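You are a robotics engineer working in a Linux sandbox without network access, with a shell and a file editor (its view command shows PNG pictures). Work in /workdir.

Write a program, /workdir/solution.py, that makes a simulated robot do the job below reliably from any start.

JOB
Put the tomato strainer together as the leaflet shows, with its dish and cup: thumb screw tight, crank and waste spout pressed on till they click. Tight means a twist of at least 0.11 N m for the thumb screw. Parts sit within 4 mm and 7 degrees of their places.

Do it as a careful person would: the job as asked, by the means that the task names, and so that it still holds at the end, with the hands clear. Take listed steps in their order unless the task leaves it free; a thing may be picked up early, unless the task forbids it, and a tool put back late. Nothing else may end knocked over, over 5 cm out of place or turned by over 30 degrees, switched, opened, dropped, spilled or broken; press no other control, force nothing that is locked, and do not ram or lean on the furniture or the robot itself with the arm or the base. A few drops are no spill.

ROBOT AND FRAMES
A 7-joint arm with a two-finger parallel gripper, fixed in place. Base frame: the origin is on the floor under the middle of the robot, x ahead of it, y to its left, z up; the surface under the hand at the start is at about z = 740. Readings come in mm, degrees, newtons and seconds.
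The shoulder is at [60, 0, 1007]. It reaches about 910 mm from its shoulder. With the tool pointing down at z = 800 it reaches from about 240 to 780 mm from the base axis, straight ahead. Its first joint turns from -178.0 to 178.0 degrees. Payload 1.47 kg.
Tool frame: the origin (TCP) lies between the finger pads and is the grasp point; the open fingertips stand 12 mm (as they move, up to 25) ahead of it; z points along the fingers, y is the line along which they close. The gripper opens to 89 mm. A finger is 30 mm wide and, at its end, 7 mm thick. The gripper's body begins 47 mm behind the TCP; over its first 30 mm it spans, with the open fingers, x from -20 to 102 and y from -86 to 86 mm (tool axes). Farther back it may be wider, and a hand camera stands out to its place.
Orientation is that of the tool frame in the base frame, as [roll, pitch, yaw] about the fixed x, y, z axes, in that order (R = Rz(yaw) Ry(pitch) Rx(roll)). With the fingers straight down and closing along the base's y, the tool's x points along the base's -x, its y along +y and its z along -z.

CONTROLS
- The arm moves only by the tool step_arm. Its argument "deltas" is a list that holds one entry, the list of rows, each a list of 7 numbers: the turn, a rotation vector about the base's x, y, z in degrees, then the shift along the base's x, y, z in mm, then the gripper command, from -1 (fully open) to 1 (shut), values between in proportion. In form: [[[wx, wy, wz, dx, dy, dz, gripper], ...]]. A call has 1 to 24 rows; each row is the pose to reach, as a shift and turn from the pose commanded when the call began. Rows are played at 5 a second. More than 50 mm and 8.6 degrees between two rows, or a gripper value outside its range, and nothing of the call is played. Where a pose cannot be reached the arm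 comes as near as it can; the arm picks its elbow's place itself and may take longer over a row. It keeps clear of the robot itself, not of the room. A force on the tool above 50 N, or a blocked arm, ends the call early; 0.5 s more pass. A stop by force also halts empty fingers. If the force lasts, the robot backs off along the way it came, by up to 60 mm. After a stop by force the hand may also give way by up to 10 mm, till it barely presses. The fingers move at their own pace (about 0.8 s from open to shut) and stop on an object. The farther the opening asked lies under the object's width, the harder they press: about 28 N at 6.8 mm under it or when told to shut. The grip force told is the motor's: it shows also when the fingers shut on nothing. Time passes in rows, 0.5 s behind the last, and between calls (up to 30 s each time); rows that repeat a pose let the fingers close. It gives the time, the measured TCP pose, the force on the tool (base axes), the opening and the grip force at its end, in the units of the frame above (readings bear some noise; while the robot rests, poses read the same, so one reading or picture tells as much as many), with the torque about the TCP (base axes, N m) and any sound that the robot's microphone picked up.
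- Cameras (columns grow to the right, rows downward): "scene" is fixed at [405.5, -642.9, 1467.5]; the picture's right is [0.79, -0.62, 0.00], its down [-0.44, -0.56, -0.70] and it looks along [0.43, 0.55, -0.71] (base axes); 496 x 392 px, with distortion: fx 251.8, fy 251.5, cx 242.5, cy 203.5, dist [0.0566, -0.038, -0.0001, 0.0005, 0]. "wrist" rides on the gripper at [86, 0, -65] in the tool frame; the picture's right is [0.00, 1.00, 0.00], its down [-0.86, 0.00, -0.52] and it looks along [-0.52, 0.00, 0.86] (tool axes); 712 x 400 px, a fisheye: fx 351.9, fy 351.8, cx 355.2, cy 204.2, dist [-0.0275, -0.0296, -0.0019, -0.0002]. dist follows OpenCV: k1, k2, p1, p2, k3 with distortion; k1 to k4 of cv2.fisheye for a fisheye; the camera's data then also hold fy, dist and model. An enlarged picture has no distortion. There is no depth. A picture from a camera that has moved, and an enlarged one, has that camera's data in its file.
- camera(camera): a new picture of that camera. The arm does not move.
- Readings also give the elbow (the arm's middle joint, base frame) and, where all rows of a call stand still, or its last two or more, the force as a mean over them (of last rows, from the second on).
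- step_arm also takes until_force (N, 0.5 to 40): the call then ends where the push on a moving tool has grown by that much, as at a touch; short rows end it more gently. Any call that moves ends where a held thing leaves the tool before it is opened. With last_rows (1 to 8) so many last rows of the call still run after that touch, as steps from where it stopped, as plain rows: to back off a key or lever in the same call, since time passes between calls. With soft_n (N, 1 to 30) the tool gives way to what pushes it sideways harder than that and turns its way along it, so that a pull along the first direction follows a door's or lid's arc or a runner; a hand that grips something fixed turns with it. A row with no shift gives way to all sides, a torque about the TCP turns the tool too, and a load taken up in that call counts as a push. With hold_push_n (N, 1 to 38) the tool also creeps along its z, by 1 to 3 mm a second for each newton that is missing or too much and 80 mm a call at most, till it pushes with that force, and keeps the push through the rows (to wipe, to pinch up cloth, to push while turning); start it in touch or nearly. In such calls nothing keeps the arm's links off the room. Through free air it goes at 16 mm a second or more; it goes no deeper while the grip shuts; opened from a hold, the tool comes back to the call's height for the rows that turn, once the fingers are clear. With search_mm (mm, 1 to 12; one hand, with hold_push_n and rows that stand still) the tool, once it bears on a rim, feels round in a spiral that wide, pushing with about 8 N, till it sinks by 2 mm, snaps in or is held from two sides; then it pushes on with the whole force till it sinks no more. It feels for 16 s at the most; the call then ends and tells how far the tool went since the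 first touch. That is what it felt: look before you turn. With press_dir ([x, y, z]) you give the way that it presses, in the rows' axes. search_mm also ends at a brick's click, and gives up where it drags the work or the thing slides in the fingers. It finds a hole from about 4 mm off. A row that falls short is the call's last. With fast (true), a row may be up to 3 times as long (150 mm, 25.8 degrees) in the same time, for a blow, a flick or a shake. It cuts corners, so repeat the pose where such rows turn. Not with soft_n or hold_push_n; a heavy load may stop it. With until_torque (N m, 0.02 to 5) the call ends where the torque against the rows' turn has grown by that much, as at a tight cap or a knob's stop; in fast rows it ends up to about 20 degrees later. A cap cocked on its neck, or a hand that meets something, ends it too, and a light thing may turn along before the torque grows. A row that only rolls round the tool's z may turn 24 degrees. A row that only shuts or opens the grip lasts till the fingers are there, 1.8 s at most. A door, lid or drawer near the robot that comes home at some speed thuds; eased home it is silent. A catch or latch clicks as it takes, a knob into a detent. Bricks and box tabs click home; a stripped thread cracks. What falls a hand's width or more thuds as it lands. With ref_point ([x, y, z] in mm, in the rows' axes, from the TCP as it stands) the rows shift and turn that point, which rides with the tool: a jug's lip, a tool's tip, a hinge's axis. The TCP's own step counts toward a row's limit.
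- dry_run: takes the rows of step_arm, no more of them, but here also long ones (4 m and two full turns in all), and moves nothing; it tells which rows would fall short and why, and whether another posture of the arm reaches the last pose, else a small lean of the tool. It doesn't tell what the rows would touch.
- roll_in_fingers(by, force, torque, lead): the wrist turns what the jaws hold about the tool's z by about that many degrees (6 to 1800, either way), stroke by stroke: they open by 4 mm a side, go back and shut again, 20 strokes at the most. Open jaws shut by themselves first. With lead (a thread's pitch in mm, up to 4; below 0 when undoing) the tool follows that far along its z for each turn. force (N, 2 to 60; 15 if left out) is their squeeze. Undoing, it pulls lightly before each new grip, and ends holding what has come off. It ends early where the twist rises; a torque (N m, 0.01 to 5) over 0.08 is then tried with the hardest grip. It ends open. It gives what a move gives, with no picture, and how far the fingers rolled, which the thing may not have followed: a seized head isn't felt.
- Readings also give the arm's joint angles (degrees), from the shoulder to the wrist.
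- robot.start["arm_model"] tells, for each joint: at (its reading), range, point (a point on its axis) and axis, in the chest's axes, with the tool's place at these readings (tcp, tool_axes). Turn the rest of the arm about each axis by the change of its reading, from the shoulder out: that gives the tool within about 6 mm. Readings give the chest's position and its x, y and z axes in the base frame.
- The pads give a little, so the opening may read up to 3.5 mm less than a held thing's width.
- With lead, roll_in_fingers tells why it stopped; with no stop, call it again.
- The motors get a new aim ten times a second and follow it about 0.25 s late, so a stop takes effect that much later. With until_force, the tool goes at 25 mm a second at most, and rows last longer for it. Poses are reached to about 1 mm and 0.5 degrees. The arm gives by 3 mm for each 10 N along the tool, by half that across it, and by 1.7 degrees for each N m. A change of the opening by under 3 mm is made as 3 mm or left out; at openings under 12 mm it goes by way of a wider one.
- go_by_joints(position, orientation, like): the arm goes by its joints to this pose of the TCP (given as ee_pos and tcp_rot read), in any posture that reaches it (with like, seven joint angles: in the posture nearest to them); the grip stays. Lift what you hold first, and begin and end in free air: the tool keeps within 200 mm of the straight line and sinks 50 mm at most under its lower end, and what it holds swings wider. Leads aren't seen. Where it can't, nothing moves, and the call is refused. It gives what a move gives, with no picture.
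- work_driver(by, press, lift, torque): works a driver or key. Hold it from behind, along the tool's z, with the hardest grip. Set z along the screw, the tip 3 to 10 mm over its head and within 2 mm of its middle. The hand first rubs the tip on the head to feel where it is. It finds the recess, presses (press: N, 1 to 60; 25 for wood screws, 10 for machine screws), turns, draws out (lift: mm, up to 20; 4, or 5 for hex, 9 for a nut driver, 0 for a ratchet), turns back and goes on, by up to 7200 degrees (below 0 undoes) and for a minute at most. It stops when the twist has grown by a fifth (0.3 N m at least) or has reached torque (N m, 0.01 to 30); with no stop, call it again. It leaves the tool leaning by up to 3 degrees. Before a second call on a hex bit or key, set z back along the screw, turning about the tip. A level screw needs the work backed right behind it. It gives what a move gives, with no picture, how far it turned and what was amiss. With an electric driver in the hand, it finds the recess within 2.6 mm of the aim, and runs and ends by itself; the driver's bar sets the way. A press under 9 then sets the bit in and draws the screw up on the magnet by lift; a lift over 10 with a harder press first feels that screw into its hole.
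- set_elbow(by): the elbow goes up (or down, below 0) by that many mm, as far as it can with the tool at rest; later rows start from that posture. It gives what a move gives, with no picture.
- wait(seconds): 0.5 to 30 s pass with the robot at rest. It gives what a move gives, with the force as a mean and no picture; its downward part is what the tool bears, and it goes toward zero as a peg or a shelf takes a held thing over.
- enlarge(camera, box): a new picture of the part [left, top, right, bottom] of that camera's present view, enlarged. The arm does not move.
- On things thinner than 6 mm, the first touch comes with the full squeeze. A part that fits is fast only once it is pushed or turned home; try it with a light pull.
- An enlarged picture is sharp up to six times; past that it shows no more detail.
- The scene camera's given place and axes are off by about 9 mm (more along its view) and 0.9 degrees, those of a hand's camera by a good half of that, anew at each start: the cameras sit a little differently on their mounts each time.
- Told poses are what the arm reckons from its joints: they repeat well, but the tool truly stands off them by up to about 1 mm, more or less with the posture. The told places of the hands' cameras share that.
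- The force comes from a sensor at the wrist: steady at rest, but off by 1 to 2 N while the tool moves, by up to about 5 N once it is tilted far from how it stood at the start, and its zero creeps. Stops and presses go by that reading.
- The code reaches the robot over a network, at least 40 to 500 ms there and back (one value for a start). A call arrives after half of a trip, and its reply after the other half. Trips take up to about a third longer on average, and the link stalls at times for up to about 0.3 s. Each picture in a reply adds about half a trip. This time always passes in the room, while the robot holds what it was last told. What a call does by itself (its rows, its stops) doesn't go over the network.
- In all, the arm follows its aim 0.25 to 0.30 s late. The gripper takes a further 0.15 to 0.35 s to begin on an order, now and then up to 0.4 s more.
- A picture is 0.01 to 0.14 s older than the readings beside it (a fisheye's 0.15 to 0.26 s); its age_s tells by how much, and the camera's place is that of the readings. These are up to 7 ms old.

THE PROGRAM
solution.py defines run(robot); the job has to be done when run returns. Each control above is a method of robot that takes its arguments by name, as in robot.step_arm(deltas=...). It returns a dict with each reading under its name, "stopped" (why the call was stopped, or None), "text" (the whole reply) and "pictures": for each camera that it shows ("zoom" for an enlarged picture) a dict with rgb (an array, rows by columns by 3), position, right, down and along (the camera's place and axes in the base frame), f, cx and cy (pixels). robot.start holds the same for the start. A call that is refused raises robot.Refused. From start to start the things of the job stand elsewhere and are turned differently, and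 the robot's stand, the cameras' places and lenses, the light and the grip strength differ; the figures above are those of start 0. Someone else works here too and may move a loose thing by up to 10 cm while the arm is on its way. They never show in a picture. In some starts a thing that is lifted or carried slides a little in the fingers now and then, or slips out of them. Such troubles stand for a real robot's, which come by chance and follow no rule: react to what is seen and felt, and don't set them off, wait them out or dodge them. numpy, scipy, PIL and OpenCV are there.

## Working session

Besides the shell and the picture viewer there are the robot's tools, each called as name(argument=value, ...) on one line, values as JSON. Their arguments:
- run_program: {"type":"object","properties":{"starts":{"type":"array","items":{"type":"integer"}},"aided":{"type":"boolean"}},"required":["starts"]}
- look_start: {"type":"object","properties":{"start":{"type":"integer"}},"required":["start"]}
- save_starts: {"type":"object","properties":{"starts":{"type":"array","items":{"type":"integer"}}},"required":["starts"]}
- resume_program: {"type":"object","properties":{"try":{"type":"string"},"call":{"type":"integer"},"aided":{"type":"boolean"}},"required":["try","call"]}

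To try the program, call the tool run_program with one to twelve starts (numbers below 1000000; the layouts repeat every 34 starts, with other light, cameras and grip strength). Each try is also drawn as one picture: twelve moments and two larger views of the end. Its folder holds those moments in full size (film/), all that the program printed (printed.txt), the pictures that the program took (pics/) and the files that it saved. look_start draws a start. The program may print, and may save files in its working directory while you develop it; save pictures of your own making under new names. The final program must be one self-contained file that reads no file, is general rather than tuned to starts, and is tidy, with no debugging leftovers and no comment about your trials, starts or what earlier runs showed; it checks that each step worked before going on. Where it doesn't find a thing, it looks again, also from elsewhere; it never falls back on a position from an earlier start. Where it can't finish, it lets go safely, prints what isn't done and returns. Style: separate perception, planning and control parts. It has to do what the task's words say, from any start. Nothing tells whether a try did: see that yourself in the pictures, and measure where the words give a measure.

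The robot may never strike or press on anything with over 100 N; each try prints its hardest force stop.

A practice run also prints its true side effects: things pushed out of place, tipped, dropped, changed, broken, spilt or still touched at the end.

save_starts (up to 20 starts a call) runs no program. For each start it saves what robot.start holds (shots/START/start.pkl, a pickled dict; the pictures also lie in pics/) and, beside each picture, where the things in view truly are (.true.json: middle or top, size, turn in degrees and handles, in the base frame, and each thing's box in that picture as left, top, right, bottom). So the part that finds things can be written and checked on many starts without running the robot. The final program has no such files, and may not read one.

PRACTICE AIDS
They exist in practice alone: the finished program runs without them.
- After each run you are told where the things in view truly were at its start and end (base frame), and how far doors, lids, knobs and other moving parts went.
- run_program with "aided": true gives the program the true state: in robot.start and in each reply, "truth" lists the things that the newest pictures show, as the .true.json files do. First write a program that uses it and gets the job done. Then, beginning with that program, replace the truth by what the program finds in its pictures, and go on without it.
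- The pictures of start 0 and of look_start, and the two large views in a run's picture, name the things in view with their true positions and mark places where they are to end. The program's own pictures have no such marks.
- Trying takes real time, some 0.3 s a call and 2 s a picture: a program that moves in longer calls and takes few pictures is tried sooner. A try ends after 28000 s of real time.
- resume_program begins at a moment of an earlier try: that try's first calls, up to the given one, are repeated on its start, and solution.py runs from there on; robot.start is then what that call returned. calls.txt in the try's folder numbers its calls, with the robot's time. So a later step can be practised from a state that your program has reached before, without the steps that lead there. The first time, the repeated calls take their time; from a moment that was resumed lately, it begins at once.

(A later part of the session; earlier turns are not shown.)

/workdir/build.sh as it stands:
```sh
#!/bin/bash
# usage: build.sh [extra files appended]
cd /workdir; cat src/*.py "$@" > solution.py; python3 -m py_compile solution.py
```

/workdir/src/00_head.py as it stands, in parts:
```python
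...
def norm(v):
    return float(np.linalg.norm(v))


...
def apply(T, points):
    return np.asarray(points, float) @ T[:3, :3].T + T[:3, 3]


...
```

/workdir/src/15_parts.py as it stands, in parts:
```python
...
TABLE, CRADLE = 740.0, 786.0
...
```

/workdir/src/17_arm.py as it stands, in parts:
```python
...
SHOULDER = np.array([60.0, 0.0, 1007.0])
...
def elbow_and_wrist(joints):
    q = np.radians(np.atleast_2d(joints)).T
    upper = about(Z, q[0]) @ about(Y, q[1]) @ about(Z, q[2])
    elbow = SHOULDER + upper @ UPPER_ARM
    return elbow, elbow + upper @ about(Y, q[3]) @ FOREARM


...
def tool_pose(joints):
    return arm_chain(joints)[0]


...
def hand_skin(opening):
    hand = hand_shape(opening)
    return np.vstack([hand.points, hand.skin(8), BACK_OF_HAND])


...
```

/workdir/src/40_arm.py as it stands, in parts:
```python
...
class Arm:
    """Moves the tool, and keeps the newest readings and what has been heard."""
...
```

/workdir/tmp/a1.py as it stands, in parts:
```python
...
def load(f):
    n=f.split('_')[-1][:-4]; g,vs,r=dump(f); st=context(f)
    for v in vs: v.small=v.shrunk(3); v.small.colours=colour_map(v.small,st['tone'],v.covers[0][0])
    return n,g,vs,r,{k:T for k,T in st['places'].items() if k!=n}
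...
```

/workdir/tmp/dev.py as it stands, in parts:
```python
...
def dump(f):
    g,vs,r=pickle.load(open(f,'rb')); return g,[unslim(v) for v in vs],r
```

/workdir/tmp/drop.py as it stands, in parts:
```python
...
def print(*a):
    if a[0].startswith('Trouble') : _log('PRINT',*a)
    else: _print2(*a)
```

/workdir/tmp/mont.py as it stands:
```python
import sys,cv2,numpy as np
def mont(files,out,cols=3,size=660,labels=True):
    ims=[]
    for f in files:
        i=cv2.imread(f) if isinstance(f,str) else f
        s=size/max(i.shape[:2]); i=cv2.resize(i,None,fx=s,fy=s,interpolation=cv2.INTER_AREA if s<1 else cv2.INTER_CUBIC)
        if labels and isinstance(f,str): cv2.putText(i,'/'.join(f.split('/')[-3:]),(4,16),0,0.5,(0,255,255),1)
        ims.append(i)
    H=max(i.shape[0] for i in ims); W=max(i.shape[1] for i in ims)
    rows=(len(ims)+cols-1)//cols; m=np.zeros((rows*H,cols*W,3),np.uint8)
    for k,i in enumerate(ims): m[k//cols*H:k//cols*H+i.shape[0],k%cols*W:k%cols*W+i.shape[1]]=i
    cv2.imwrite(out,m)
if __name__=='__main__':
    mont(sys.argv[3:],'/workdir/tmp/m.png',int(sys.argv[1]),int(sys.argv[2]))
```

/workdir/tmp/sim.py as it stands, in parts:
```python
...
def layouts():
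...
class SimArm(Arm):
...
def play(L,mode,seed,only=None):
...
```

```bash
cd /workdir; awk '/STEP.*screw/{f=1} f' runs/037_start5/log.txt | cut -c1-260 | head -48; cat tmp/s3.txt
```

```text
[126 290s] STEP fit screw cpu 38
[126 290s]   grasp screw cost 170 #42 [628. 533. 769.] lean 37>77 face 77
[132 304s]    lying screw q=0.81 moved [-0.4 -1.7  0.2] 6deg err [ 0.6 -0.9  0.5] (true [628.0, 539.0, 752.0] 173.0/90)
[132 304s]   grasp screw cost 175 #42 [628. 533. 769.] lean 37>82 face 83
[136 316s]   took screw gap 38.1 28.1
[138 318s]    held screw q=0.98 gap 38.1 change [-1.2 -0.1  2.4 -1.  -2.9 -1.9] err [ 1.  -1.  -0.8] (true [628.0, 539.0, 780.0] -64.0/90)
[138 318s]   laying screw [600. 525. 773.] lean 23>3 face -2
[138 318s]    carry line [629. 538.] h27 > [636. 538.] h53 > [600. 525.] h40
[142 338s]    step_arm stopped in row 12: force  [] F [ 0.4  0.8 -0.4] gap 38.1
[144 342s]   tighten False
[144 342s]   grasp screw cost 42 #5 [600. 512. 771.] lean 22>90 face 90
[151 355s]    lying screw q=0.74 moved [ 0.5  0.5 -0.3] 1deg err [ 0.7 -1.1  0.1] (true [599.0, 527.0, 752.0] -1.0/90)
[151 355s]   grasp screw cost 44 #5 [599. 513. 770.] lean 22>89 face 89
[155 365s]   took screw gap 24.0 27.6
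[157 367s]    held screw q=0.78 gap 24.0 change [-0.   0.   0.   0.  -0.3 -0.1] err [ 0.7 -1.3 -0.2] (true [599.0, 527.0, 782.0] -1.0/90)
[157 367s]    carry line [600. 526.] h30 > [675. 370.] h208 > [620. 206.] h128
[161 379s]    stand from here [ 0.  -0.3 -0.6]
[164 383s]    held screw q=0.83 gap 24.0 change [-2.1 -0.1  3.3 -0.   1.5  0.1] err [ 0.6 -0.4  0.2] (true [619.0, 209.0, 938.0] -88.0/2)
[167 391s]    held screw q=0.84 gap 24.0 change [ 0.   0.  -0.1 -0.  -0.   0. ] err [ 0.6 -1.  -0.1] (true [620.0, 206.0, 939.0] -88.0/1)
[169 401s]   push screw True short by -0.1 [627. 185. 906.] lean 69>108 face -72 F [-0.2 -1.3  3.7] gap 24.0 j [-4. 47.  0. 77. 61. 95. 50.]
[173 407s]    seated screw q=0.89 offsets [-1.   0.5  0.4] in stand [ 62.6  -0.4 133.8] err [ 0.2 -0.9 -0.7] (true [620.0, 207.0, 894.0] -88.0/0)
[177 414s]    stand from here [ 0.2  0.  -0.2]
[180 486s]    roll ['fingers rolled: 1080.0'] [620.5 205.9 925.5]
[181 548s]    roll ['fingers rolled: 880.0'] [620.8 206.4 925. ]
[182 584s]    roll_in_fingers the twist at the wrist rose to the torque asked for [] F [ 0.2 -0.4 -0.6] gap 36.8
[182 584s]    roll ['fingers rolled: 183.0'] [620.2 206.2 925.1]
[187 595s]    go_by_joints the force on the tool passed its limit at 50 N (the readings are from after the stop); the commanded pose is now the measured one [] F [-1.6 -7.3 -3.8] gap 41.6
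[187 595s]    SWING off [515. 204. 875.] lean 90>-0 face -0 got [570. 186. 845.] lean 56>-12 face -24 [ 63.  34. -21. 131.  68. -38.  -1.] wanted [ 60.  52. -15. 139.  49. -88.  16.]
[187 595s] PRINT Trouble with the screw: the arm was stopped on its way: the force on the tool passed its limit at 50 N (the readings are from after the stop); the commanded pose is now the measured one.
[188 597s]    SHORT [570. 186. 955.] lean 56>-12 face -24 got [566. 201. 961.] lean 57>-10 face -23 [ 67.  19. -22. 123.  94. -38. -38.] clock: 597.4 ee_pos: [565.5, 201.1, 961.1] tcp_rot: [-162.0, -54.6, -32.1] ft_force: [-0.1, 0.5, -1.1] wrist_torque: [-0.1,
[191 605s]    stand from here [0.1 0.  0. ]
[194 623s]    roll_in_fingers the twist at the wrist rose to the torque asked for [] F [ 0.3 -0.1 -0.2] gap 36.0
[194 623s]    roll ['fingers rolled: 1.0'] [620.8 206.3 920.8]
[199 637s]    SWING off [515. 204. 875.] lean 90>-0 face -0 got [515. 205. 875.] lean 90>-0 face -0 [128. 110. -66. 155.  15. -30. 107.] wanted [ 60.  52. -15. 139.  49. -88.  16.]
[199 637s]    NO ROUTE curve 45 [515. 205. 875.] lean 90>-0 face -0 -> [515. 204. 875.] lean 90>-0 face -0 [26. -4.]
[199 637s]    NO ROUTE line 45 [515. 205. 875.] lean 90>-0 face -0 -> [515. 204. 875.] lean 90>-0 face -0 [26. -4.]
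[208 683s]    seated screw q=0.85 offsets [-5.8  0.4  0.2] in stand [ 62.8  -0.3 129. ] err [ 0.2 -1.   0.5] (true [620.0, 207.0, 888.0] -88.0/0)
[208 683s]   tighten True
[208 683s] PRINT The screw is in its place.
[208 683s] STEP clear_away hopper cpu 95
[208 683s]   grasp hopper cost 33 #6 [786. 369. 838.] lean 35>28 face 28
[212 693s]    lying hopper q=0.89 moved [-0.1 -2.   0.2] 0deg err [ 0.9 -0.9  0.2] (true [761.0, 419.0, 784.0] 100.0/0)
[212 693s]   grasp hopper cost 33 #6 [785. 367. 838.] lean 35>28 face 28
[216 703s]   took hopper gap 6.7 27.5
[218 705s]    held hopper q=0.92 gap 6.7 change [ 3.1  1.5  2.1  1.7 -1.   1.3] err [ 0.4 -1.2  0.5] (true [764.0, 421.0, 816.0] 97.0/3)
[218 705s]   laying hopper [658. 481. 838.] lean 36>42 face 46
[218 705s]    carry line [764. 420.] h32 > [625. 525.] h40
[221 720s]    step_arm stopped in row 13: force  [] F [-0.3 -0.2 -0.8] gap 6.7
seed 100 layout 0 done 10 38s route 15s {} (screw x1)
     lay plunger
     lay hopper
seed 101 layout 1 done 10 25s route 10s {} (screw x1)
seed 102 layout 2 done 10 31s route 12s {}
     lay plunger
seed 103 layout 3 done 10 41s route 19s {}
seed 104 layout 4 done 10 58s route 31s {} (screw x3)
seed 105 layout 5 done 10 42s route 24s {}
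     lay plunger
     lay hopper
seed 106 layout 6 done 10 35s route 16s {}
seed 107 layout 7 done 10 37s route 17s {} (screw x1)
seed 108 layout 8 done 10 33s route 19s {}
     lay hopper
seed 109 layout 9 done 10 39s route 15s {} (screw x1)
seed 110 layout 10 done 10 38s route 24s {}
seed 111 layout 11 done 10 33s route 15s {}
     lay plunger
seed 112 layout 12 done 10 26s route 11s {}
     lay hopper
seed 113 layout 13 done 10 18s route 9s {}
seed 114 layout 14 done 10 31s route 13s {} (screw x1)
seed 115 layout 15 done 10 24s route 12s {}
seed 116 layout 16 done 10 39s route 17s {} (screw x1)
     lay plunger
seed 117 layout 17 done 10 71s route 34s {} (plunger x1)
     lay hopper
seed 118 layout 18 done 10 28s route 10s {}
     lay plunger
seed 119 layout 19 done 10 32s route 10s {} (screw x1)
     lay plunger
seed 120 layout 0 done 10 40s route 13s {} (screw x1)
     lay plunger
     lay hopper
seed 121 layout 1 done 10 24s route 13s {}
seed 122 layout 2 done 10 22s route 11s {}
seed 123 layout 3 done 10 24s route 13s {}
seed 124 layout 4 done 10 36s route 15s {}
     lay plunger
     lay hopper
seed 125 layout 5 done 10 30s route 11s {} (screw x1)
     lay hopper
```

```bash
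cd /workdir && cat src/33_route.py src/30_paths.py src/17_arm.py
```

```text
class Router:
    """Finds a clear way of the hand to a goal: the cheapest chain of legs between stations strewn round both ends.

    A leg is (the poses to go through, the joint angles at the last, whether the joints lead).  It is
    a line, a curve such as evenly turning joints would draw, or a swing of the joints themselves.
    """
    STOP_COST, HEADROOM = 150.0, 150.0

    def __init__(self, room, start, joints, goal, opening, chance):
        self.room, self.opening, self.joints = room, opening, joints
        self.stations = [start, goal, *self.strewn(start, goal, chance)]
        self.spots = np.array([coordinates(T) for T in self.stations])
        gaps = np.array([room.clearance(start, opening, joints), room.clearance(goal, opening)])
        self.least = np.minimum(gaps - 1, 0.7 * gaps)
        self.posture = lru_cache(None)(self.posture)

    def height(self, tool):
        return self.room.hand_points(tool, self.opening)[:, 2].min() - TABLE

    def strewn(self, start, goal, chance):
        """Poses over both ends, along the way that the joints would take, and at random in between."""
        steps = [0 * Z] + [60 * bearing(turn) for turn in range(0, 360, 90)]
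        for end, lift, step in product((start, goal), (30, 65, 110, 160, 230), steps):
            yield shifted(end, Z * lift + step)
        for joints, lift in product(np.linspace(self.joints, best_posture(goal), 6)[1:-1], (0, 70, 150)):
            yield shifted(tool_pose(joints), Z * lift)
        a, b = coordinates(start), coordinates(goal)
        for count in range(130):
            position = a[:3] + chance.uniform(-0.1, 1.1) * (b - a)[:3] + chance.normal(0, 100, 3)
            turn = a[3:] + np.clip(chance.uniform(-0.3, 1.3), 0, 1) * (b - a)[3:]
            lean = turn[:2] + chance.normal(0, 22, 2) * (count % 4 == 0)
            T = pose(position, rot((*lean, 0)) @ tool_axes(turn[2]))
            yield shifted(T, Z * (Room.MARGIN + 3 + 300 * chance.uniform() ** (2 if self.room.load else 1) - self.height(T)))

    def hazard(self, tool):
        """The empty hand does well to pass over all loose parts; a load, to stay low and well over the table."""
        if not self.room.load:
            return 1 + 3 * np.clip((self.HEADROOM - self.height(tool)) / 60, 0, 1)
        name, held = self.room.load
        points = apply(tool @ held, SHAPES[name].points)
        fall = max(points[:, 2].min() - TABLE, 0)
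        return 1 + fall / 100 + 6 * fall / max(self.room.from_table_edge(points.mean(0)) + 10, 5)

    def is_clear(self, tool, joints):
        """Whether a pose keeps the margin, which narrows to the ends."""
        far = np.linalg.norm((self.spots[:2] - coordinates(tool)) * AS_LENGTH, axis=1)
        margin = min(Room.MARGIN, *(self.least + 0.12 * np.maximum(far - 25, 0)))
        return joints is not None and tool[2, 2] < 0.5 and self.room.clearance(tool, self.opening, joints) >= margin

    def posture(self, station):
        joints = best_posture(self.stations[station])
        return joints if self.is_clear(self.stations[station], joints) else None

    def tracked(self, joints, poses):
        """The leg through the poses, as a list; None if it isn't clear or the arm can't follow it."""
        steps = []
        for T in path_through([tool_pose(joints), *poses], 20, 6):
            joints = followed(joints, T)
            if joints is None:
                return None
            steps.append((T, joints))
        return [(poses, joints, False)] if all(self.is_clear(*step) for step in coarse_first(steps)) else None

    def line(self, joints, station):
        return self.tracked(joints, [self.stations[station]])

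    def curve(self, joints, station):
        poses = [tool_pose(angles) for angles in evenly(joints, self.posture(station))[1:-1:2]]
        return self.tracked(joints, poses + [self.stations[station]])

    def swing(self, joints, station):
        """Legs that are each as direct as the robot wants them; None if the way isn't clear."""
        steps = [(tool_pose(angles), angles) for angles in evenly(joints, self.posture(station))]
        if not all(self.is_clear(*step) for step in coarse_first(steps[1:-1])):
            return None
        return [([steps[i][0]], steps[i][1], True) for i in breaks_in(np.array([T[:3, 3] for T, _ in steps]))]

    def way(self, manner, strain):
        """A list of legs in that manner, or None.  strain: how much more awkward than need be the arm may arrive."""
        hazards = np.array([self.hazard(T) for T in self.stations])
        lengths = np.linalg.norm((self.spots[:, None] - self.spots) * AS_LENGTH, axis=2)
        costs = lengths * (hazards[:, None] + hazards) / 2 + self.STOP_COST
        limit = awkwardness(best_posture(self.stations[1])) + strain

        @lru_cache(None)
        def legs(chain):
            """The legs along a chain of stations; its first link that fails is struck off."""
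            before = legs(chain[:-1]) if len(chain) > 2 else []
            if before is None:
                return None
            a, b = chain[-2:]
            is_step = min(a, b) < 2 and is_near(self.stations[a], self.stations[b], 240, 30)
            more = (Router.line if is_step else manner)(self, before[-1][1] if before else self.joints, b)
            if more is None or (b == 1 and awkwardness(more[-1][1]) > limit):
                costs[a, b] = np.inf
                return None
            return before + more

        for _ in range(700):
            chain = cheapest_chain(costs)
            blocked = [station for station in chain[1:] if self.posture(station) is None]
            costs[:, blocked] = np.inf
            if not chain or (not blocked and legs(chain)):
                return legs(chain) if chain else None
        return None


# =============================================================================
# Planning: paths
# =============================================================================

def lean_and_facing(T):
    """A tool pose's swing away from straight down, and its facing, counted so that the last joint can follow."""
    lean = shortest_turn(-Z, T[:3, 2])
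    outward = heading(T[:3, 3] - WRIST_TO_TCP[2] * T[:3, 2] - SHOULDER)
    return lean, outward + wrapped(heading(rot(-lean) @ T[:3, 0]) - outward)


AS_LENGTH = np.array([1, 1, 1, 4, 4, 4])


def coordinates(T):
    """A tool pose's position, lean and facing."""
    lean, facing = lean_and_facing(T)
    return np.r_[T[:3, 3], lean[:2], facing]


def path_through(poses, stride, turn=7.5):
    """Poses along straight lines through the given ones, at most a stride and a turn apart."""
    path = []
    for a, b in zip(poses, poses[1:]):
        (lean_a, facing_a), (lean_b, facing_b) = lean_and_facing(a), lean_and_facing(b)
        if abs(wrapped(facing_b - facing_a)) < 20:
            facing_b = facing_a + wrapped(facing_b - facing_a)
        sweep = np.hypot(norm(lean_b - lean_a), facing_b - facing_a) * 1.1
        count = int(max(norm(b[:3, 3] - a[:3, 3]) / stride, sweep / turn)) + 1
        for t in np.arange(1, count + 1) / count:
            path.append(pose(a[:3, 3] + t * (b[:3, 3] - a[:3, 3]),
                             rot(lean_a + t * (lean_b - lean_a)) @ tool_axes(facing_a + t * (facing_b - facing_a))))
    return path


def evenly(start, end):
    """Joint angles from the one set to the other, in steps that move the tool little."""
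    return np.linspace(start, end, int(np.abs((end - start) * (3, 3, 2, 2, 1, 1, 0.7)).max() / 7) + 3)


def breaks_in(points):
    """Where to cut a bent way, so that no piece strays far from a straight line or sags under its ends."""
    aside = np.linalg.norm(points[:, None] - np.linspace(points[0], points[-1], 20), axis=2).min(1).max()
    if aside < 120 and points[:, 2].min() > points[[0, -1], 2].min() - 25:
        return [len(points) - 1]
    half = len(points) // 2
    return breaks_in(points[:half + 1]) + [half + i for i in breaks_in(points[half:])]


def coarse_first(steps):
    return steps[4::8] + steps[::8] + steps[2::4] + steps[1::2]


def cheapest_chain(costs):
    """The stations from the first to the second by the cheapest links; empty if they aren't linked."""
    before, chain = dijkstra(costs, indices=0, return_predecessors=True)[1], [1]
    while chain[0] > 0:
        chain.insert(0, int(before[chain[0]]))
    return tuple(chain) if chain[0] == 0 else ()


# =============================================================================
# Models: the arm and its hand
# =============================================================================

SHOULDER = np.array([60.0, 0.0, 1007.0])
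UPPER_ARM = np.array([52.5, 0.0, 293.0])
FOREARM = np.array([-77.5, 0.0, 342.5])
WRIST_TO_TCP = np.array([-76.0, 0.0, 247.0])
JOINT_RANGE = np.array([[-175, 175], [-116, 118], [-175, 175], [-3, 181], [-175, 175], [-95, 178], [-175, 175]])
FULL_OPENING = 88.8


def about(axis, radians):
    """A stack of rotations about one axis."""
    return Rotation.from_rotvec(np.multiply.outer(np.atleast_1d(radians), axis)).as_matrix()


def elbow_and_wrist(joints):
    q = np.radians(np.atleast_2d(joints)).T
    upper = about(Z, q[0]) @ about(Y, q[1]) @ about(Z, q[2])
    elbow = SHOULDER + upper @ UPPER_ARM
    return elbow, elbow + upper @ about(Y, q[3]) @ FOREARM


def arm_chain(joints):
    """The tool's pose, and each joint's axis with a point on it."""
    T, axes, points = pose(SHOULDER), [], []
    links = (0 * Z, 0 * Z, UPPER_ARM, FOREARM, 0 * Z, WRIST_TO_TCP, 0 * Z)
    for axis, angle, link in zip((Z, Y, Z, Y, Z, Y, Z), joints, links):
        axes.append(T[:3, :3] @ axis)
        points.append(T[:3, 3])
        T = T @ pose(axes=rot(axis * angle)) @ pose(link)
    return T * (-1, -1, 1, 1), np.array(axes), np.array(points)


def tool_pose(joints):
    return arm_chain(joints)[0]


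def followed(joints, tool):
    """The joint angles with which the arm goes on from those to a near tool pose; None where it can't."""
    for _ in range(8):
        T, axes, points = arm_chain(joints)
        if is_near(T, tool, 1, 0.7):
            return joints
        J = np.hstack([np.radians(np.cross(axes, T[:3, 3] - points)), 3 * axes]).T
        error = np.r_[(tool - T)[:3, 3], 3 * rotvec(tool[:3, :3] @ T[:3, :3].T)]
        joints = np.clip(joints + J.T @ np.linalg.solve(J @ J.T + 0.02 * np.eye(6), error), *JOINT_RANGE.T)
    return None


def postures(tool, margin=4.0):
    """All joint angles that reach a tool pose, one for each step of the last joint."""
    q7 = np.radians(np.arange(-172.0, 173.0, 4.0))
    hand = tool[:3, :3] @ about(Z, -q7 - np.pi)
    span = tool[:3, 3] - hand @ WRIST_TO_TCP - SHOULDER
    a, b = norm(UPPER_ARM), norm(FOREARM)
    cosine = ((span ** 2).sum(1) - a * a - b * b) / (2 * a * b)
    q4 = np.arccos(np.clip(cosine, -1, 1)) + np.arctan2(*UPPER_ARM[::2]) - np.arctan2(*FOREARM[::2])
    in_forearm = about(Y, -q4) @ UPPER_ARM + FOREARM
    in_hand = np.einsum('nji,nj->ni', hand, span)
    ratio = in_forearm[:, 2] / np.hypot(in_hand[:, 0], in_hand[:, 2])
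    solvable = (np.abs(cosine) < 0.985) & (np.abs(ratio) < 1)
    found = []
    for side in (1, -1):
        q6 = side * np.arccos(np.clip(ratio, -1, 1)) - np.arctan2(in_hand[:, 0], in_hand[:, 2])
        between = np.einsum('nij,nj->ni', about(Y, q6), in_hand)
        q5 = np.arctan2(in_forearm[:, 1], in_forearm[:, 0]) - np.arctan2(between[:, 1], between[:, 0])
        upper = hand @ about(Y, -q6) @ about(Z, -q5) @ about(Y, -q4)
        for lean in (1, -1):
            q1 = np.arctan2(lean * upper[:, 1, 2], lean * upper[:, 0, 2])
            q2 = lean * np.arccos(np.clip(upper[:, 2, 2], -1, 1))
            q3 = np.arctan2(lean * upper[:, 2, 1], -lean * upper[:, 2, 0])
            found.append(np.column_stack([q1, q2, q3, q4, q5, q6, q7])[solvable])
    q = np.degrees(np.vstack(found))
    q[:, [0, 2, 4]] = wrapped(q[:, [0, 2, 4]])
    q[:, 5] = wrapped(q[:, 5] - 40) + 40
    return q[np.all((q > JOINT_RANGE[:, 0] + margin) & (q < JOINT_RANGE[:, 1] - margin), axis=1)]


def awkwardness(joints):
    """Small for a posture with the elbow up, the wrist bent but not flipped, and the joints away from their ends."""
    joints = np.atleast_2d(joints)
    elbow, wrist = elbow_and_wrist(joints)
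    side = unit(np.cross(Z, wrist - SHOULDER))
    up = unit(np.cross(wrist - SHOULDER, side))
    swivel = np.degrees(np.arctan2(((elbow - SHOULDER) * side).sum(1), ((elbow - SHOULDER) * up).sum(1)))
    room = np.minimum(joints - JOINT_RANGE[:, 0], JOINT_RANGE[:, 1] - joints)
    return (np.abs(swivel) + np.maximum(25 - room, 0).sum(1) + np.maximum(60 - joints[:, 3], 0)
            + 0.3 * np.abs(joints[:, 2]) + 0.15 * np.abs(joints[:, 4]) + 0.5 * np.maximum(25 - np.abs(joints[:, 5]), 0))


def best_posture(tool):
    """The handiest joint angles for a tool pose, or None where it is out of reach."""
    found = postures(tool)
    if len(found) == 0:
        return None
    cost = awkwardness(found)
    return found[cost.argmin()] if cost.min() < 90 else None


def fingertip(opening):
    """How far the fingertips stand ahead of the TCP."""
    return float(np.sqrt(53.0 ** 2 - (opening / 2 - 10.5) ** 2)) - 28.5


def hand_shape(opening):
    tip, gap = fingertip(opening), opening / 2
    solids = [Block('pale', (-27, -54, -80), (27, 54, -47), corner=15)]
    for side in (pose(), pose(axes=rot(Z * 180))):
        solids += [Block('black', (-15.6, gap - 0.2, tip - 41), (15.6, gap + 6.3, tip), side),
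                   Block('black', (-8, gap + 6, tip - 41), (8, gap + 13, tip - 9), side),
                   Block('black', (-14, gap, tip - 56), (14, gap + 20, tip - 38), side),
                   Block('black', (-14, gap, tip - 62), (14, gap + 32, tip - 51), side),
                   Block('black', (-13, gap, tip - 90), (13, 54 + 0.72 * gap, tip - 59), side)]
    return Shape(*solids)


BACK_OF_HAND = Shape(Block('pale', (-38, -54, -165), (38, 54, -80), corner=25),
                     Block('pale', (-58, -15, -125), (-35, 15, -82)),
                     Block('black', (36, -12, -135), (100, 12, -95)),
                     Block('black', (75, -20, -106), (116, 20, -62)),
                     rod('pale', (45, -290), (45, -165))).skin(16)


@lru_cache(None)
def hand_skin(opening):
    hand = hand_shape(opening)
    return np.vstack([hand.points, hand.skin(8), BACK_OF_HAND])


def tool_axes(facing, lean=0.0, towards=None):
    """Fingers down with the camera's side facing that heading, then swung up towards a heading."""
    towards = facing if towards is None else towards
    return rot(bearing(towards - 90) * lean) @ axes_from(-Z, bearing(facing))
```

```bash
cd /workdir && grep -H "SWING off\|REFUSED" runs/0{2[2-9],3*}_start*/log.txt | cut -c6-250 | tail -60; sed -n 178,200p runs/037_start5/calls.txt | cut -c1-260
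```

```text
022_start0/log.txt:[158 292s] REFUSED go_by_joints it found no way there; nothing moved
022_start1/log.txt:[139 244s] REFUSED go_by_joints it found no way there; nothing moved
023_start2/log.txt:[150 282s] REFUSED go_by_joints it found no way there; nothing moved
023_start4/log.txt:[143 252s] REFUSED go_by_joints it found no way there; nothing moved
023_start5/log.txt:[166 358s] REFUSED go_by_joints it found no way there; nothing moved
023_start5/log.txt:[221 490s] REFUSED go_by_joints it found no way there; nothing moved
023_start8/log.txt:[167 282s] REFUSED go_by_joints it found no way there; nothing moved
023_start9/log.txt:[144 250s] REFUSED go_by_joints it found no way there; nothing moved
025_start3/log.txt:[253 588s] REFUSED go_by_joints it found no way there; nothing moved
025_start3/log.txt:[254 588s] REFUSED go_by_joints it found no way there; nothing moved
025_start3/log.txt:[257 590s] REFUSED go_by_joints it found no way there; nothing moved
025_start3/log.txt:[258 590s] REFUSED go_by_joints it found no way there; nothing moved
025_start3/log.txt:[261 593s] REFUSED go_by_joints it found no way there; nothing moved
025_start3/log.txt:[262 593s] REFUSED go_by_joints it found no way there; nothing moved
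025_start3/log.txt:[265 596s] REFUSED go_by_joints it found no way there; nothing moved
025_start3/log.txt:[266 596s] REFUSED go_by_joints it found no way there; nothing moved
025_start3/log.txt:[269 599s] REFUSED go_by_joints it found no way there; nothing moved
025_start3/log.txt:[270 599s] REFUSED go_by_joints it found no way there; nothing moved
025_start3/log.txt:[273 602s] REFUSED go_by_joints it found no way there; nothing moved
025_start3/log.txt:[274 602s] REFUSED go_by_joints it found no way there; nothing moved
025_start3/log.txt:[277 605s] REFUSED go_by_joints it found no way there; nothing moved
025_start3/log.txt:[278 605s] REFUSED go_by_joints it found no way there; nothing moved
025_start5/log.txt:[193 565s]    SWING off [ 515.  204. 1063.] lean 90>0 face -0 got [ 515.  203. 1063.] lean 90>-0 face -0 [-57. -79.  80. 159.  -5. -36.  80.] wanted [ 67.  12. -20. 148.  49. -73. -12.]
025_start5/log.txt:[198 572s] REFUSED go_by_joints it found no way there; nothing moved
029_start14/log.txt:[124 214s]    SWING off [501. 194. 940.] lean 15>77 face 77 got [501. 194. 939.] lean 15>77 face 77 [ 17.  -1.   2. 126.  17.  49. -68.] wanted [ 44.  -1. -25. 126.  16.  49. -68.]
031_start2/log.txt:[427 1016s] REFUSED go_by_joints it found no way there; nothing moved [417.  99. 964.] [ 44. -14.   6. 176.  58. -53. -16.] from [620. 275. 926.] [ 43.  33. -24.  80.  14.  68. 108.]
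037_start5/log.txt:[187 595s]    SWING off [515. 204. 875.] lean 90>-0 face -0 got [570. 186. 845.] lean 56>-12 face -24 [ 63.  34. -21. 131.  68. -38.  -1.] wanted [ 60.  52. -15. 139.  49. -88.  16.]
037_start5/log.txt:[199 637s]    SWING off [515. 204. 875.] lean 90>-0 face -0 got [515. 205. 875.] lean 90>-0 face -0 [128. 110. -66. 155.  15. -30. 107.] wanted [ 60.  52. -15. 139.  49. -88.  16.]
178 416.5 s step_arm
179 419.5 s step_arm
180 485.9 s roll_in_fingers
181 548.5 s roll_in_fingers
182 583.8 s roll_in_fingers
183 585.5 s step_arm
184 587.5 s step_arm
185 590.2 s go_by_joints
186 592.8 s go_by_joints
187 595.3 s go_by_joints
188 597.4 s step_arm
189 603.2 s step_arm
190 604.7 s wait
191 605.4 s enlarge
192 607.4 s step_arm
193 610.2 s step_arm
194 623.4 s roll_in_fingers
195 625.1 s step_arm
196 627.1 s step_arm
197 630.7 s go_by_joints
198 633.2 s go_by_joints
199 637.0 s go_by_joints
200 668.7 s step_arm
```

```bash
cd /workdir/tmp && export OMP_NUM_THREADS=1 && cat > sw.py <<'E'
import sim
from sim import *
S=[];Fo=[]
sw=SimArm.swing
def swing(s,T,q): S.append(np.r_[s.q,q]); sw(s,T,q)
SimArm.swing=swing
fo=SimArm.follow
def follow(s,poses,**o):
    r=fo(s,poses,**o); Fo.append(s.q); return r
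SimArm.follow=follow
L=layouts()
for seed in sys.argv[2:]: play(L,'plain',int(seed))
pickle.dump((np.array(S),np.array(Fo)),open(f'/tmp/sw{sys.argv[1]}.pkl','wb'))
E
(timeout 570 python3 sw.py a 0 1 2 3 4 5 6 7 8 9 > s1.txt 2>&1 &  timeout 570 python3 sw.py b 11 12 13 14 15 16 17 18 19 > s2.txt 2>&1; wait); python3 - <<'E'
import pickle,numpy as np
np.set_printoptions(precision=0,suppress=True,linewidth=200)
A=[pickle.load(open(f'/tmp/sw{k}.pkl','rb')) for k in 'ab']; S=np.vstack([a[0] for a in A]); F=np.vstack([a[1] for a in A])
print(len(S),len(F))
for p in (0,1,5,50,95,99,100): print(p,np.percentile(S[:,7:],p,axis=0),np.percentile(F,p,axis=0))
q=S[:,7:]; print(q[(q[:,5]<-20)|(q[:,3]>155)])
E
```

```text
1107 3307
0 [ -79.  -58.  -57.   33. -159.  -86. -164.] [-108.  -60.  -88.   33. -164.  -93. -175.]
1 [ -50.  -58.  -32.   50. -133.  -76. -100.] [ -54.  -24.  -38.   46. -136.  -79. -110.]
5 [-31. -34. -18.  65. -79. -62. -69.] [-32. -12. -22.  59. -21. -49. -68.]
50 [ 22.   6.   0. 126.   0.  36.   4.] [ 17.  24.   0. 104.  -0.  49.  12.]
95 [ 59.  41.  17. 165.  75.  76. 116.] [ 54.  56.  27. 157.  60.  77. 104.]
99 [ 69.  54.  42. 174. 111.  82. 144.] [ 69.  65.  50. 171. 114. 111. 146.]
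100 [113.  67.  76. 177. 157.  95. 168.] [ 94.  73. 115. 180. 166. 136. 175.]
[[ -5.  12.   2. ...  -4. -60.   0.]
 [ 23.  14.  -7. ...  17. -59.   0.]
 [ 20.  16.   5. ...  28. -54.  -8.]
 ...
 [ 28. -33.  13. ... -87.  31. 112.]
 [ 69. -32. -22. ... -99.  50. 116.]
 [  0. -58.  -0. ...   0.  50.   0.]]
```

```bash
cd /workdir/tmp && cat > sw2.py <<'E'
from dev import *
import matplotlib; matplotlib.use('Agg'); import matplotlib.pyplot as plt
A=[pickle.load(open(f'/tmp/sw{k}.pkl','rb')) for k in 'ab']; S=np.vstack([a[0] for a in A]); F=np.vstack([a[1] for a in A]); q=S[:,7:]
f,ax=plt.subplots(1,2,figsize=(13,6)); ax[0].scatter(q[:,3],q[:,5],s=6); ax[0].set_xlabel('j4'); ax[0].set_ylabel('j6'); ax[1].scatter(q[:,6],q[:,5],s=6); ax[1].set_xlabel('j7')
for b in ([60,52,-15,139,49,-88,16],[67,12,-20,148,49,-73,-12],[44,-14,6,176,58,-53,-16]): ax[0].plot(b[3],b[5],'rx'); ax[1].plot(b[6],b[5],'rx')
plt.savefig('m.png',dpi=70)
E
python3 sw2.py 2>&1 | tail -3
```

```text
    import matplotlib; matplotlib.use('Agg'); import matplotlib.pyplot as plt
    ^^^^^^^^^^^^^^^^^
ModuleNotFoundError: No module named 'matplotlib'
```

```bash
cd /workdir/tmp && cat > sw2.py <<'E'
from dev import *
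A=[pickle.load(open(f'/tmp/sw{k}.pkl','rb')) for k in 'ab']; S=np.vstack([a[0] for a in A]); F=np.vstack([a[1] for a in A]); q=S[:,7:]
H,xe,ye=np.histogram2d(q[:,5],q[:,3],[np.arange(-90,101,10),np.arange(30,181,10)])
print('     ',''.join(f'{int(v):5d}' for v in ye[:-1]))
for v,r in zip(xe,H): print(f'{int(v):5d}',''.join(f'{int(c):5d}' if c else '    .' for c in r))
# distance of the hand's skin to forearm / upper arm
def selfgap(j):
    T=tool_pose(j); e,w=elbow_and_wrist(j); e,w=e[0],w[0]; P=apply(T,hand_skin(89)); P=P[np.linalg.norm(P-w,axis=1)>0]
    hp=apply(T,hand_skin(89)); loc=hand_skin(89); cam=hp[(loc[:,0]>60)]
    def seg(P,a,b):
        t=np.clip((P-a)@(b-a)/((b-a)@(b-a)),0,1); return np.linalg.norm(P-(a+t[:,None]*(b-a)),axis=1).min()
    body=hp[loc[:,2]>-165]
    return round(seg(cam,e,w)),round(seg(body,e,w)),round(seg(body,SHOULDER,e)),round(seg(hp,SHOULDER,SHOULDER-Z*267)),round(seg(w[None],SHOULDER,SHOULDER-Z*267)), round(w[2]-TABLE)
for b in ([60,52,-15,139,49,-88,16],[67,12,-20,148,49,-73,-12],[44,-14,6,176,58,-53,-16],[128,110,-66,155,15,-30,107],[-57,-79,80,159,-5,-36,80]): print(b,selfgap(np.array(b,float)))
G=np.array([selfgap(j) for j in q]); print(np.percentile(G,[0,1,5,20],axis=0))
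for i in np.argsort(G[:,0])[:12]: print(q[i].round(),G[i],tool_pose(q[i])[:3,3].round())
E
python3 sw2.py 2>&1 | tail -50
```

```text
         30   40   50   60   70   80   90  100  110  120  130  140  150  160  170
  -90     .    .    .    .    .    .    .    .    .    .    .    .    4    2    .
  -80     .    .    .    .    .    .    .    .    .    1    .    1    6    4    8
  -70     .    .    .    .    .    .    .    .    1    1    4    8    6   26    4
  -60     .    .    .    .    .    .    .    2    2    3    8   10   17    6    1
  -50     .    .    .    .    .    .    .    1    4    3    1    6    7    9    2
  -40     .    .    .    .    .    .    .    .    1    4    3    3    2    2    .
  -30     .    .    .    .    .    .    .    .    3    .    3    5    4    2    1
  -20     .    .    .    .    .    .    .    1    3    4    7   14    9    8    1
  -10     .    .    .    .    1    .    4    5   13    8    4   16    6    3    .
    0     .    .    .    .    .    .    7    9   21    9   10    5    1    1    .
   10     .    .    1    .    2    .    2    6    9    5    7    3    3    2    1
   20     .    .    .    2    2    3    4    .    1    6   14   14    8   10    7
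   30     .    .    5    .    .    1    3    3   21   32   38   22    9    3    4
   40     1    .    .    .    6    4    3    9   33    9   18   24   22    1    .
   50     .    .    3    2    2    .    9   34   30   34   20   17    3    1    1
   60     .    .    2    2    4   29   29   19    1    1    .    .    1    .    .
   70     2    2   11   19   24   11   16    5    .    .    .    .    .    .    1
   80     2    6    2   12    4    .    .    .    .    .    .    .    .    .    .
   90     .    .    2    .    .    .    .    .    .    .    .    .    .    .    .
[60, 52, -15, 139, 49, -88, 16] (134, 101, 244, 232, 281, 64)
[67, 12, -20, 148, 49, -73, -12] (161, 103, 297, 234, 302, 251)
[44, -14, 6, 176, 58, -53, -16] (175, 103, 216, 119, 160, 262)
[128, 110, -66, 155, 15, -30, 107] (133, 98, 353, 229, 245, 160)
[-57, -79, 80, 159, -5, -36, 80] (149, 98, 340, 234, 248, 309)
[[101.   98.  178.   78.  155.  136. ]
 [115.   98.  214.3 100.3 161.3 169. ]
 [126.   98.  243.  166.3 207.  209. ]
 [155.   99.  319.  262.2 293.4 312. ]]
[  48.   45.   -2.   55.    6.   95. -164.] [101 101 296 511 624 457] [461. 456. 940.]
[ -11.  -40.  -23.  177.  136.   34. -164.] [112 103 205  83 156 322] [ 400. -104.  927.]
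[  24.  -21.   -7.  176. -157.   53.  168.] [112 103 240  89 160 281] [431.  65. 885.]
[   7.  -41.   26.  177. -139.   32.  168.] [112 103 204  78 156 323] [401.  96. 927.]
[ -13.  -37.    3.  168.  157.   28. -160.] [113 102 238 105 199 365] [451. -54. 972.]
[  23.  -34.  -21.  170. -158.   26.  152.] [115 101 229  94 191 339] [433.  36. 913.]
[  23.  -34.  -21.  170. -159.   26.  152.] [115 101 229  94 191 338] [432.  36. 913.]
[  12.  -17.    2.  154. -143.   19.  152.] [115 101 288 177 275 367] [489.  97. 925.]
[  15.  -33.   -6.  166. -149.   21.  152.] [115 101 233 111 211 364] [440.  65. 939.]
[ -23.  -32.   16.  170.  153.   27. -152.] [115 101 229  98 191 338] [432. -54. 913.]
[  19.  -37.  -15.  173. -155.   25.  152.] [115 101 213  79 174 336] [415.  45. 911.]
[  23.  -34.  -22.  170. -159.   26.  152.] [115 101 229  94 190 338] [432.  35. 913.]
```

```bash
cd /workdir && cat > tmp/x_sw.py <<'E'

def run(robot):
    arm=Arm(robot); np.set_printoptions(precision=0,suppress=True,linewidth=200)
    base=np.array([0,-35,0,110,0,0,0.])
    def go(q,tag):
        T=tool_pose(q)
        try: st=arm.swing(T,q)
        except robot.Refused as e: return 'R'
        if st: return 'S'
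        return '.' if np.abs(arm.joints-q).max()<12 else 'X'
    go(base,'')
    for j4,j7 in product((120,145,165),(-12,90)):
        row=[]
        for j5 in (0,50):
            for j6 in (-50,-60,-70,-78,-84,-90):
                q=np.array([0,-20,0,j4,j5,j6,j7],float); r=go(q,''); row.append(r)
                if r in 'XS':
                    try: arm.swing(tool_pose(base),base)
                    except robot.Refused: pass
            row.append(' ')
        print(j4,j7,''.join(row))
    for q in ([67,12,-20,148,49,-73,-12],[67,0,-20,148,49,-73,-12],[60,20,-15,139,49,-88,16]):
        q=np.array(q,float); go(base,''); print(q,go(q,''),arm.joints,tool_pose(q)[:3,3])
E
./build.sh tmp/x_sw.py
```

```text
(no output)
```

run_program(starts=[5], aided=true)

```text
start 5: the program ran to its end; ended at 149 s after 81 calls; force stops 0; side effects: none; picture: runs/038_start5/film.png
truly, at the start (base frame, mm): pulp dish middle [709.0, -252.0, 761.0], turned -30.0 degrees; skins cup middle [624.0, -59.0, 766.0], turned 152.0 degrees; strainer auger middle [477.0, 160.0, 787.0], turned -91.0 degrees; strainer screen middle [473.0, -54.0, 786.0], turned -91.0 degrees; shaft bushing middle [480.0, 318.0, 786.0], turned -91.0 degrees; strainer hopper middle [761.0, 419.0, 784.0], turned 100.0 degrees; strainer plunger middle [516.0, 456.0, 804.0], turned 168.0 degrees; thumb screw middle [628.0, 539.0, 752.0], turned 173.0 degrees; strainer crank middle [424.0, 422.0, 751.0], turned 161.0 degrees; waste spout middle [470.0, -179.0, 786.0], turned -118.0 degrees; drying rest middle [475.0, 64.0, 763.0], turned -91.0 degrees
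truly, at the end (base frame, mm): pulp dish middle [709.0, -252.0, 761.0], turned -30.0 degrees; skins cup middle [624.0, -59.0, 766.0], turned 152.0 degrees; strainer auger middle [477.0, 160.0, 787.0], turned -91.0 degrees; strainer screen middle [473.0, -54.0, 786.0], turned -91.0 degrees; shaft bushing middle [480.0, 318.0, 786.0], turned -91.0 degrees; strainer hopper middle [761.0, 419.0, 784.0], turned 100.0 degrees; strainer plunger middle [516.0, 456.0, 804.0], turned 168.0 degrees; thumb screw middle [628.0, 539.0, 752.0], turned 173.0 degrees; strainer crank middle [424.0, 422.0, 751.0], turned 161.0 degrees; waste spout middle [470.0, -179.0, 786.0], turned -118.0 degrees; drying rest middle [475.0, 64.0, 763.0], turned -91.0 degrees
120 -12 XXRRRR ...... 
120 90 ...... ...... 
145 -12 ...... ...... 
145 90 ...... ...... 
165 -12 ...... ...... 
165 90 ...... ...... 
[ 67.  12. -20. 148.  49. -73. -12.] . [ 64.  12. -18. 148.  48. -73. -12.] [ 513.  210. 1065.]
[ 67.   0. -20. 148.  49. -73. -12.] . [ 59.  -0. -12. 148.  49. -73. -12.] [ 505.  191. 1141.]
[ 60.  20. -15. 139.  49. -88.  16.] . [ 58.  20. -13. 139.  49. -88.  16.] [ 518.  214. 1115.]
```

```bash
cd /workdir && cat > tmp/x_sw.py <<'E'

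def run(robot):
    arm=Arm(robot); np.set_printoptions(precision=0,suppress=True,linewidth=200)
    def go(q):
        q=np.array(q,float); T=tool_pose(q)
        try: st=arm.swing(T,q); r='S' if st else '.' if np.abs(arm.joints-q).max()<12 else 'X'
        except robot.Refused as e: r='R'
        print(r,q,arm.joints,'tcp',T[:3,3],'wrist',elbow_and_wrist(q)[1][0]); return r
    for q in ([0,-20,0,110,0,40,0],[20,-10,0,120,20,0,0],[40,0,-10,130,40,-40,10],[60,20,-15,139,49,-88,16]): go(q)
    for j2 in (30,38,43,47,50,52):
        if go([60,j2,-15,139,49,-88,16])!='.': break
E
./build.sh tmp/x_sw.py
```

```text
(no output)
```

run_program(starts=[5], aided=true)

```text
start 5: the program ran to its end; ended at 15 s after 5 calls; force stops 0; side effects: none; picture: runs/039_start5/film.png
truly, at the start (base frame, mm): pulp dish middle [709.0, -252.0, 761.0], turned -30.0 degrees; skins cup middle [624.0, -59.0, 766.0], turned 152.0 degrees; strainer auger middle [477.0, 160.0, 787.0], turned -91.0 degrees; strainer screen middle [473.0, -54.0, 786.0], turned -91.0 degrees; shaft bushing middle [480.0, 318.0, 786.0], turned -91.0 degrees; strainer hopper middle [761.0, 419.0, 784.0], turned 100.0 degrees; strainer plunger middle [516.0, 456.0, 804.0], turned 168.0 degrees; thumb screw middle [628.0, 539.0, 752.0], turned 173.0 degrees; strainer crank middle [424.0, 422.0, 751.0], turned 161.0 degrees; waste spout middle [470.0, -179.0, 786.0], turned -118.0 degrees; drying rest middle [475.0, 64.0, 763.0], turned -91.0 degrees
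truly, at the end (base frame, mm): pulp dish middle [709.0, -252.0, 761.0], turned -30.0 degrees; skins cup middle [624.0, -59.0, 766.0], turned 152.0 degrees; strainer auger middle [477.0, 160.0, 787.0], turned -91.0 degrees; strainer screen middle [473.0, -54.0, 786.0], turned -91.0 degrees; shaft bushing middle [480.0, 318.0, 786.0], turned -91.0 degrees; strainer hopper middle [761.0, 419.0, 784.0], turned 100.0 degrees; strainer plunger middle [516.0, 456.0, 804.0], turned 168.0 degrees; thumb screw middle [628.0, 539.0, 752.0], turned 173.0 degrees; strainer crank middle [424.0, 422.0, 751.0], turned 161.0 degrees; waste spout middle [470.0, -179.0, 786.0], turned -118.0 degrees; drying rest middle [475.0, 64.0, 763.0], turned -91.0 degrees
. [  0. -20.   0. 110.   0.  40.   0.] [  1. -20.  -1. 110.  -1.  40.   1.] tcp [ 590.    0. 1277.] wrist [ 352.    0. 1378.]
. [ 20. -10.   0. 120.  20.   0.   0.] [ 18. -10.   2. 120.  22.   0.  -2.] tcp [ 638.  183. 1243.] wrist [ 388.  119. 1260.]
. [ 40.   0. -10. 130.  40. -40.  10.] [ 30.   0.   0. 130.  40. -40.  10.] tcp [ 631.  169. 1176.] wrist [ 376.  182. 1139.]
X [ 60.  20. -15. 139.  49. -88.  16.] [ -29.  -34.   67.  146. -125.   52. -165.] tcp [ 518.  214. 1115.] wrist [302. 246. 976.]
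X [ 60.  30. -15. 139.  49. -88.  16.] [ -43.  -33.   84.  146. -125.   54. -166.] tcp [ 524.  225. 1042.] wrist [297. 237. 919.]
```

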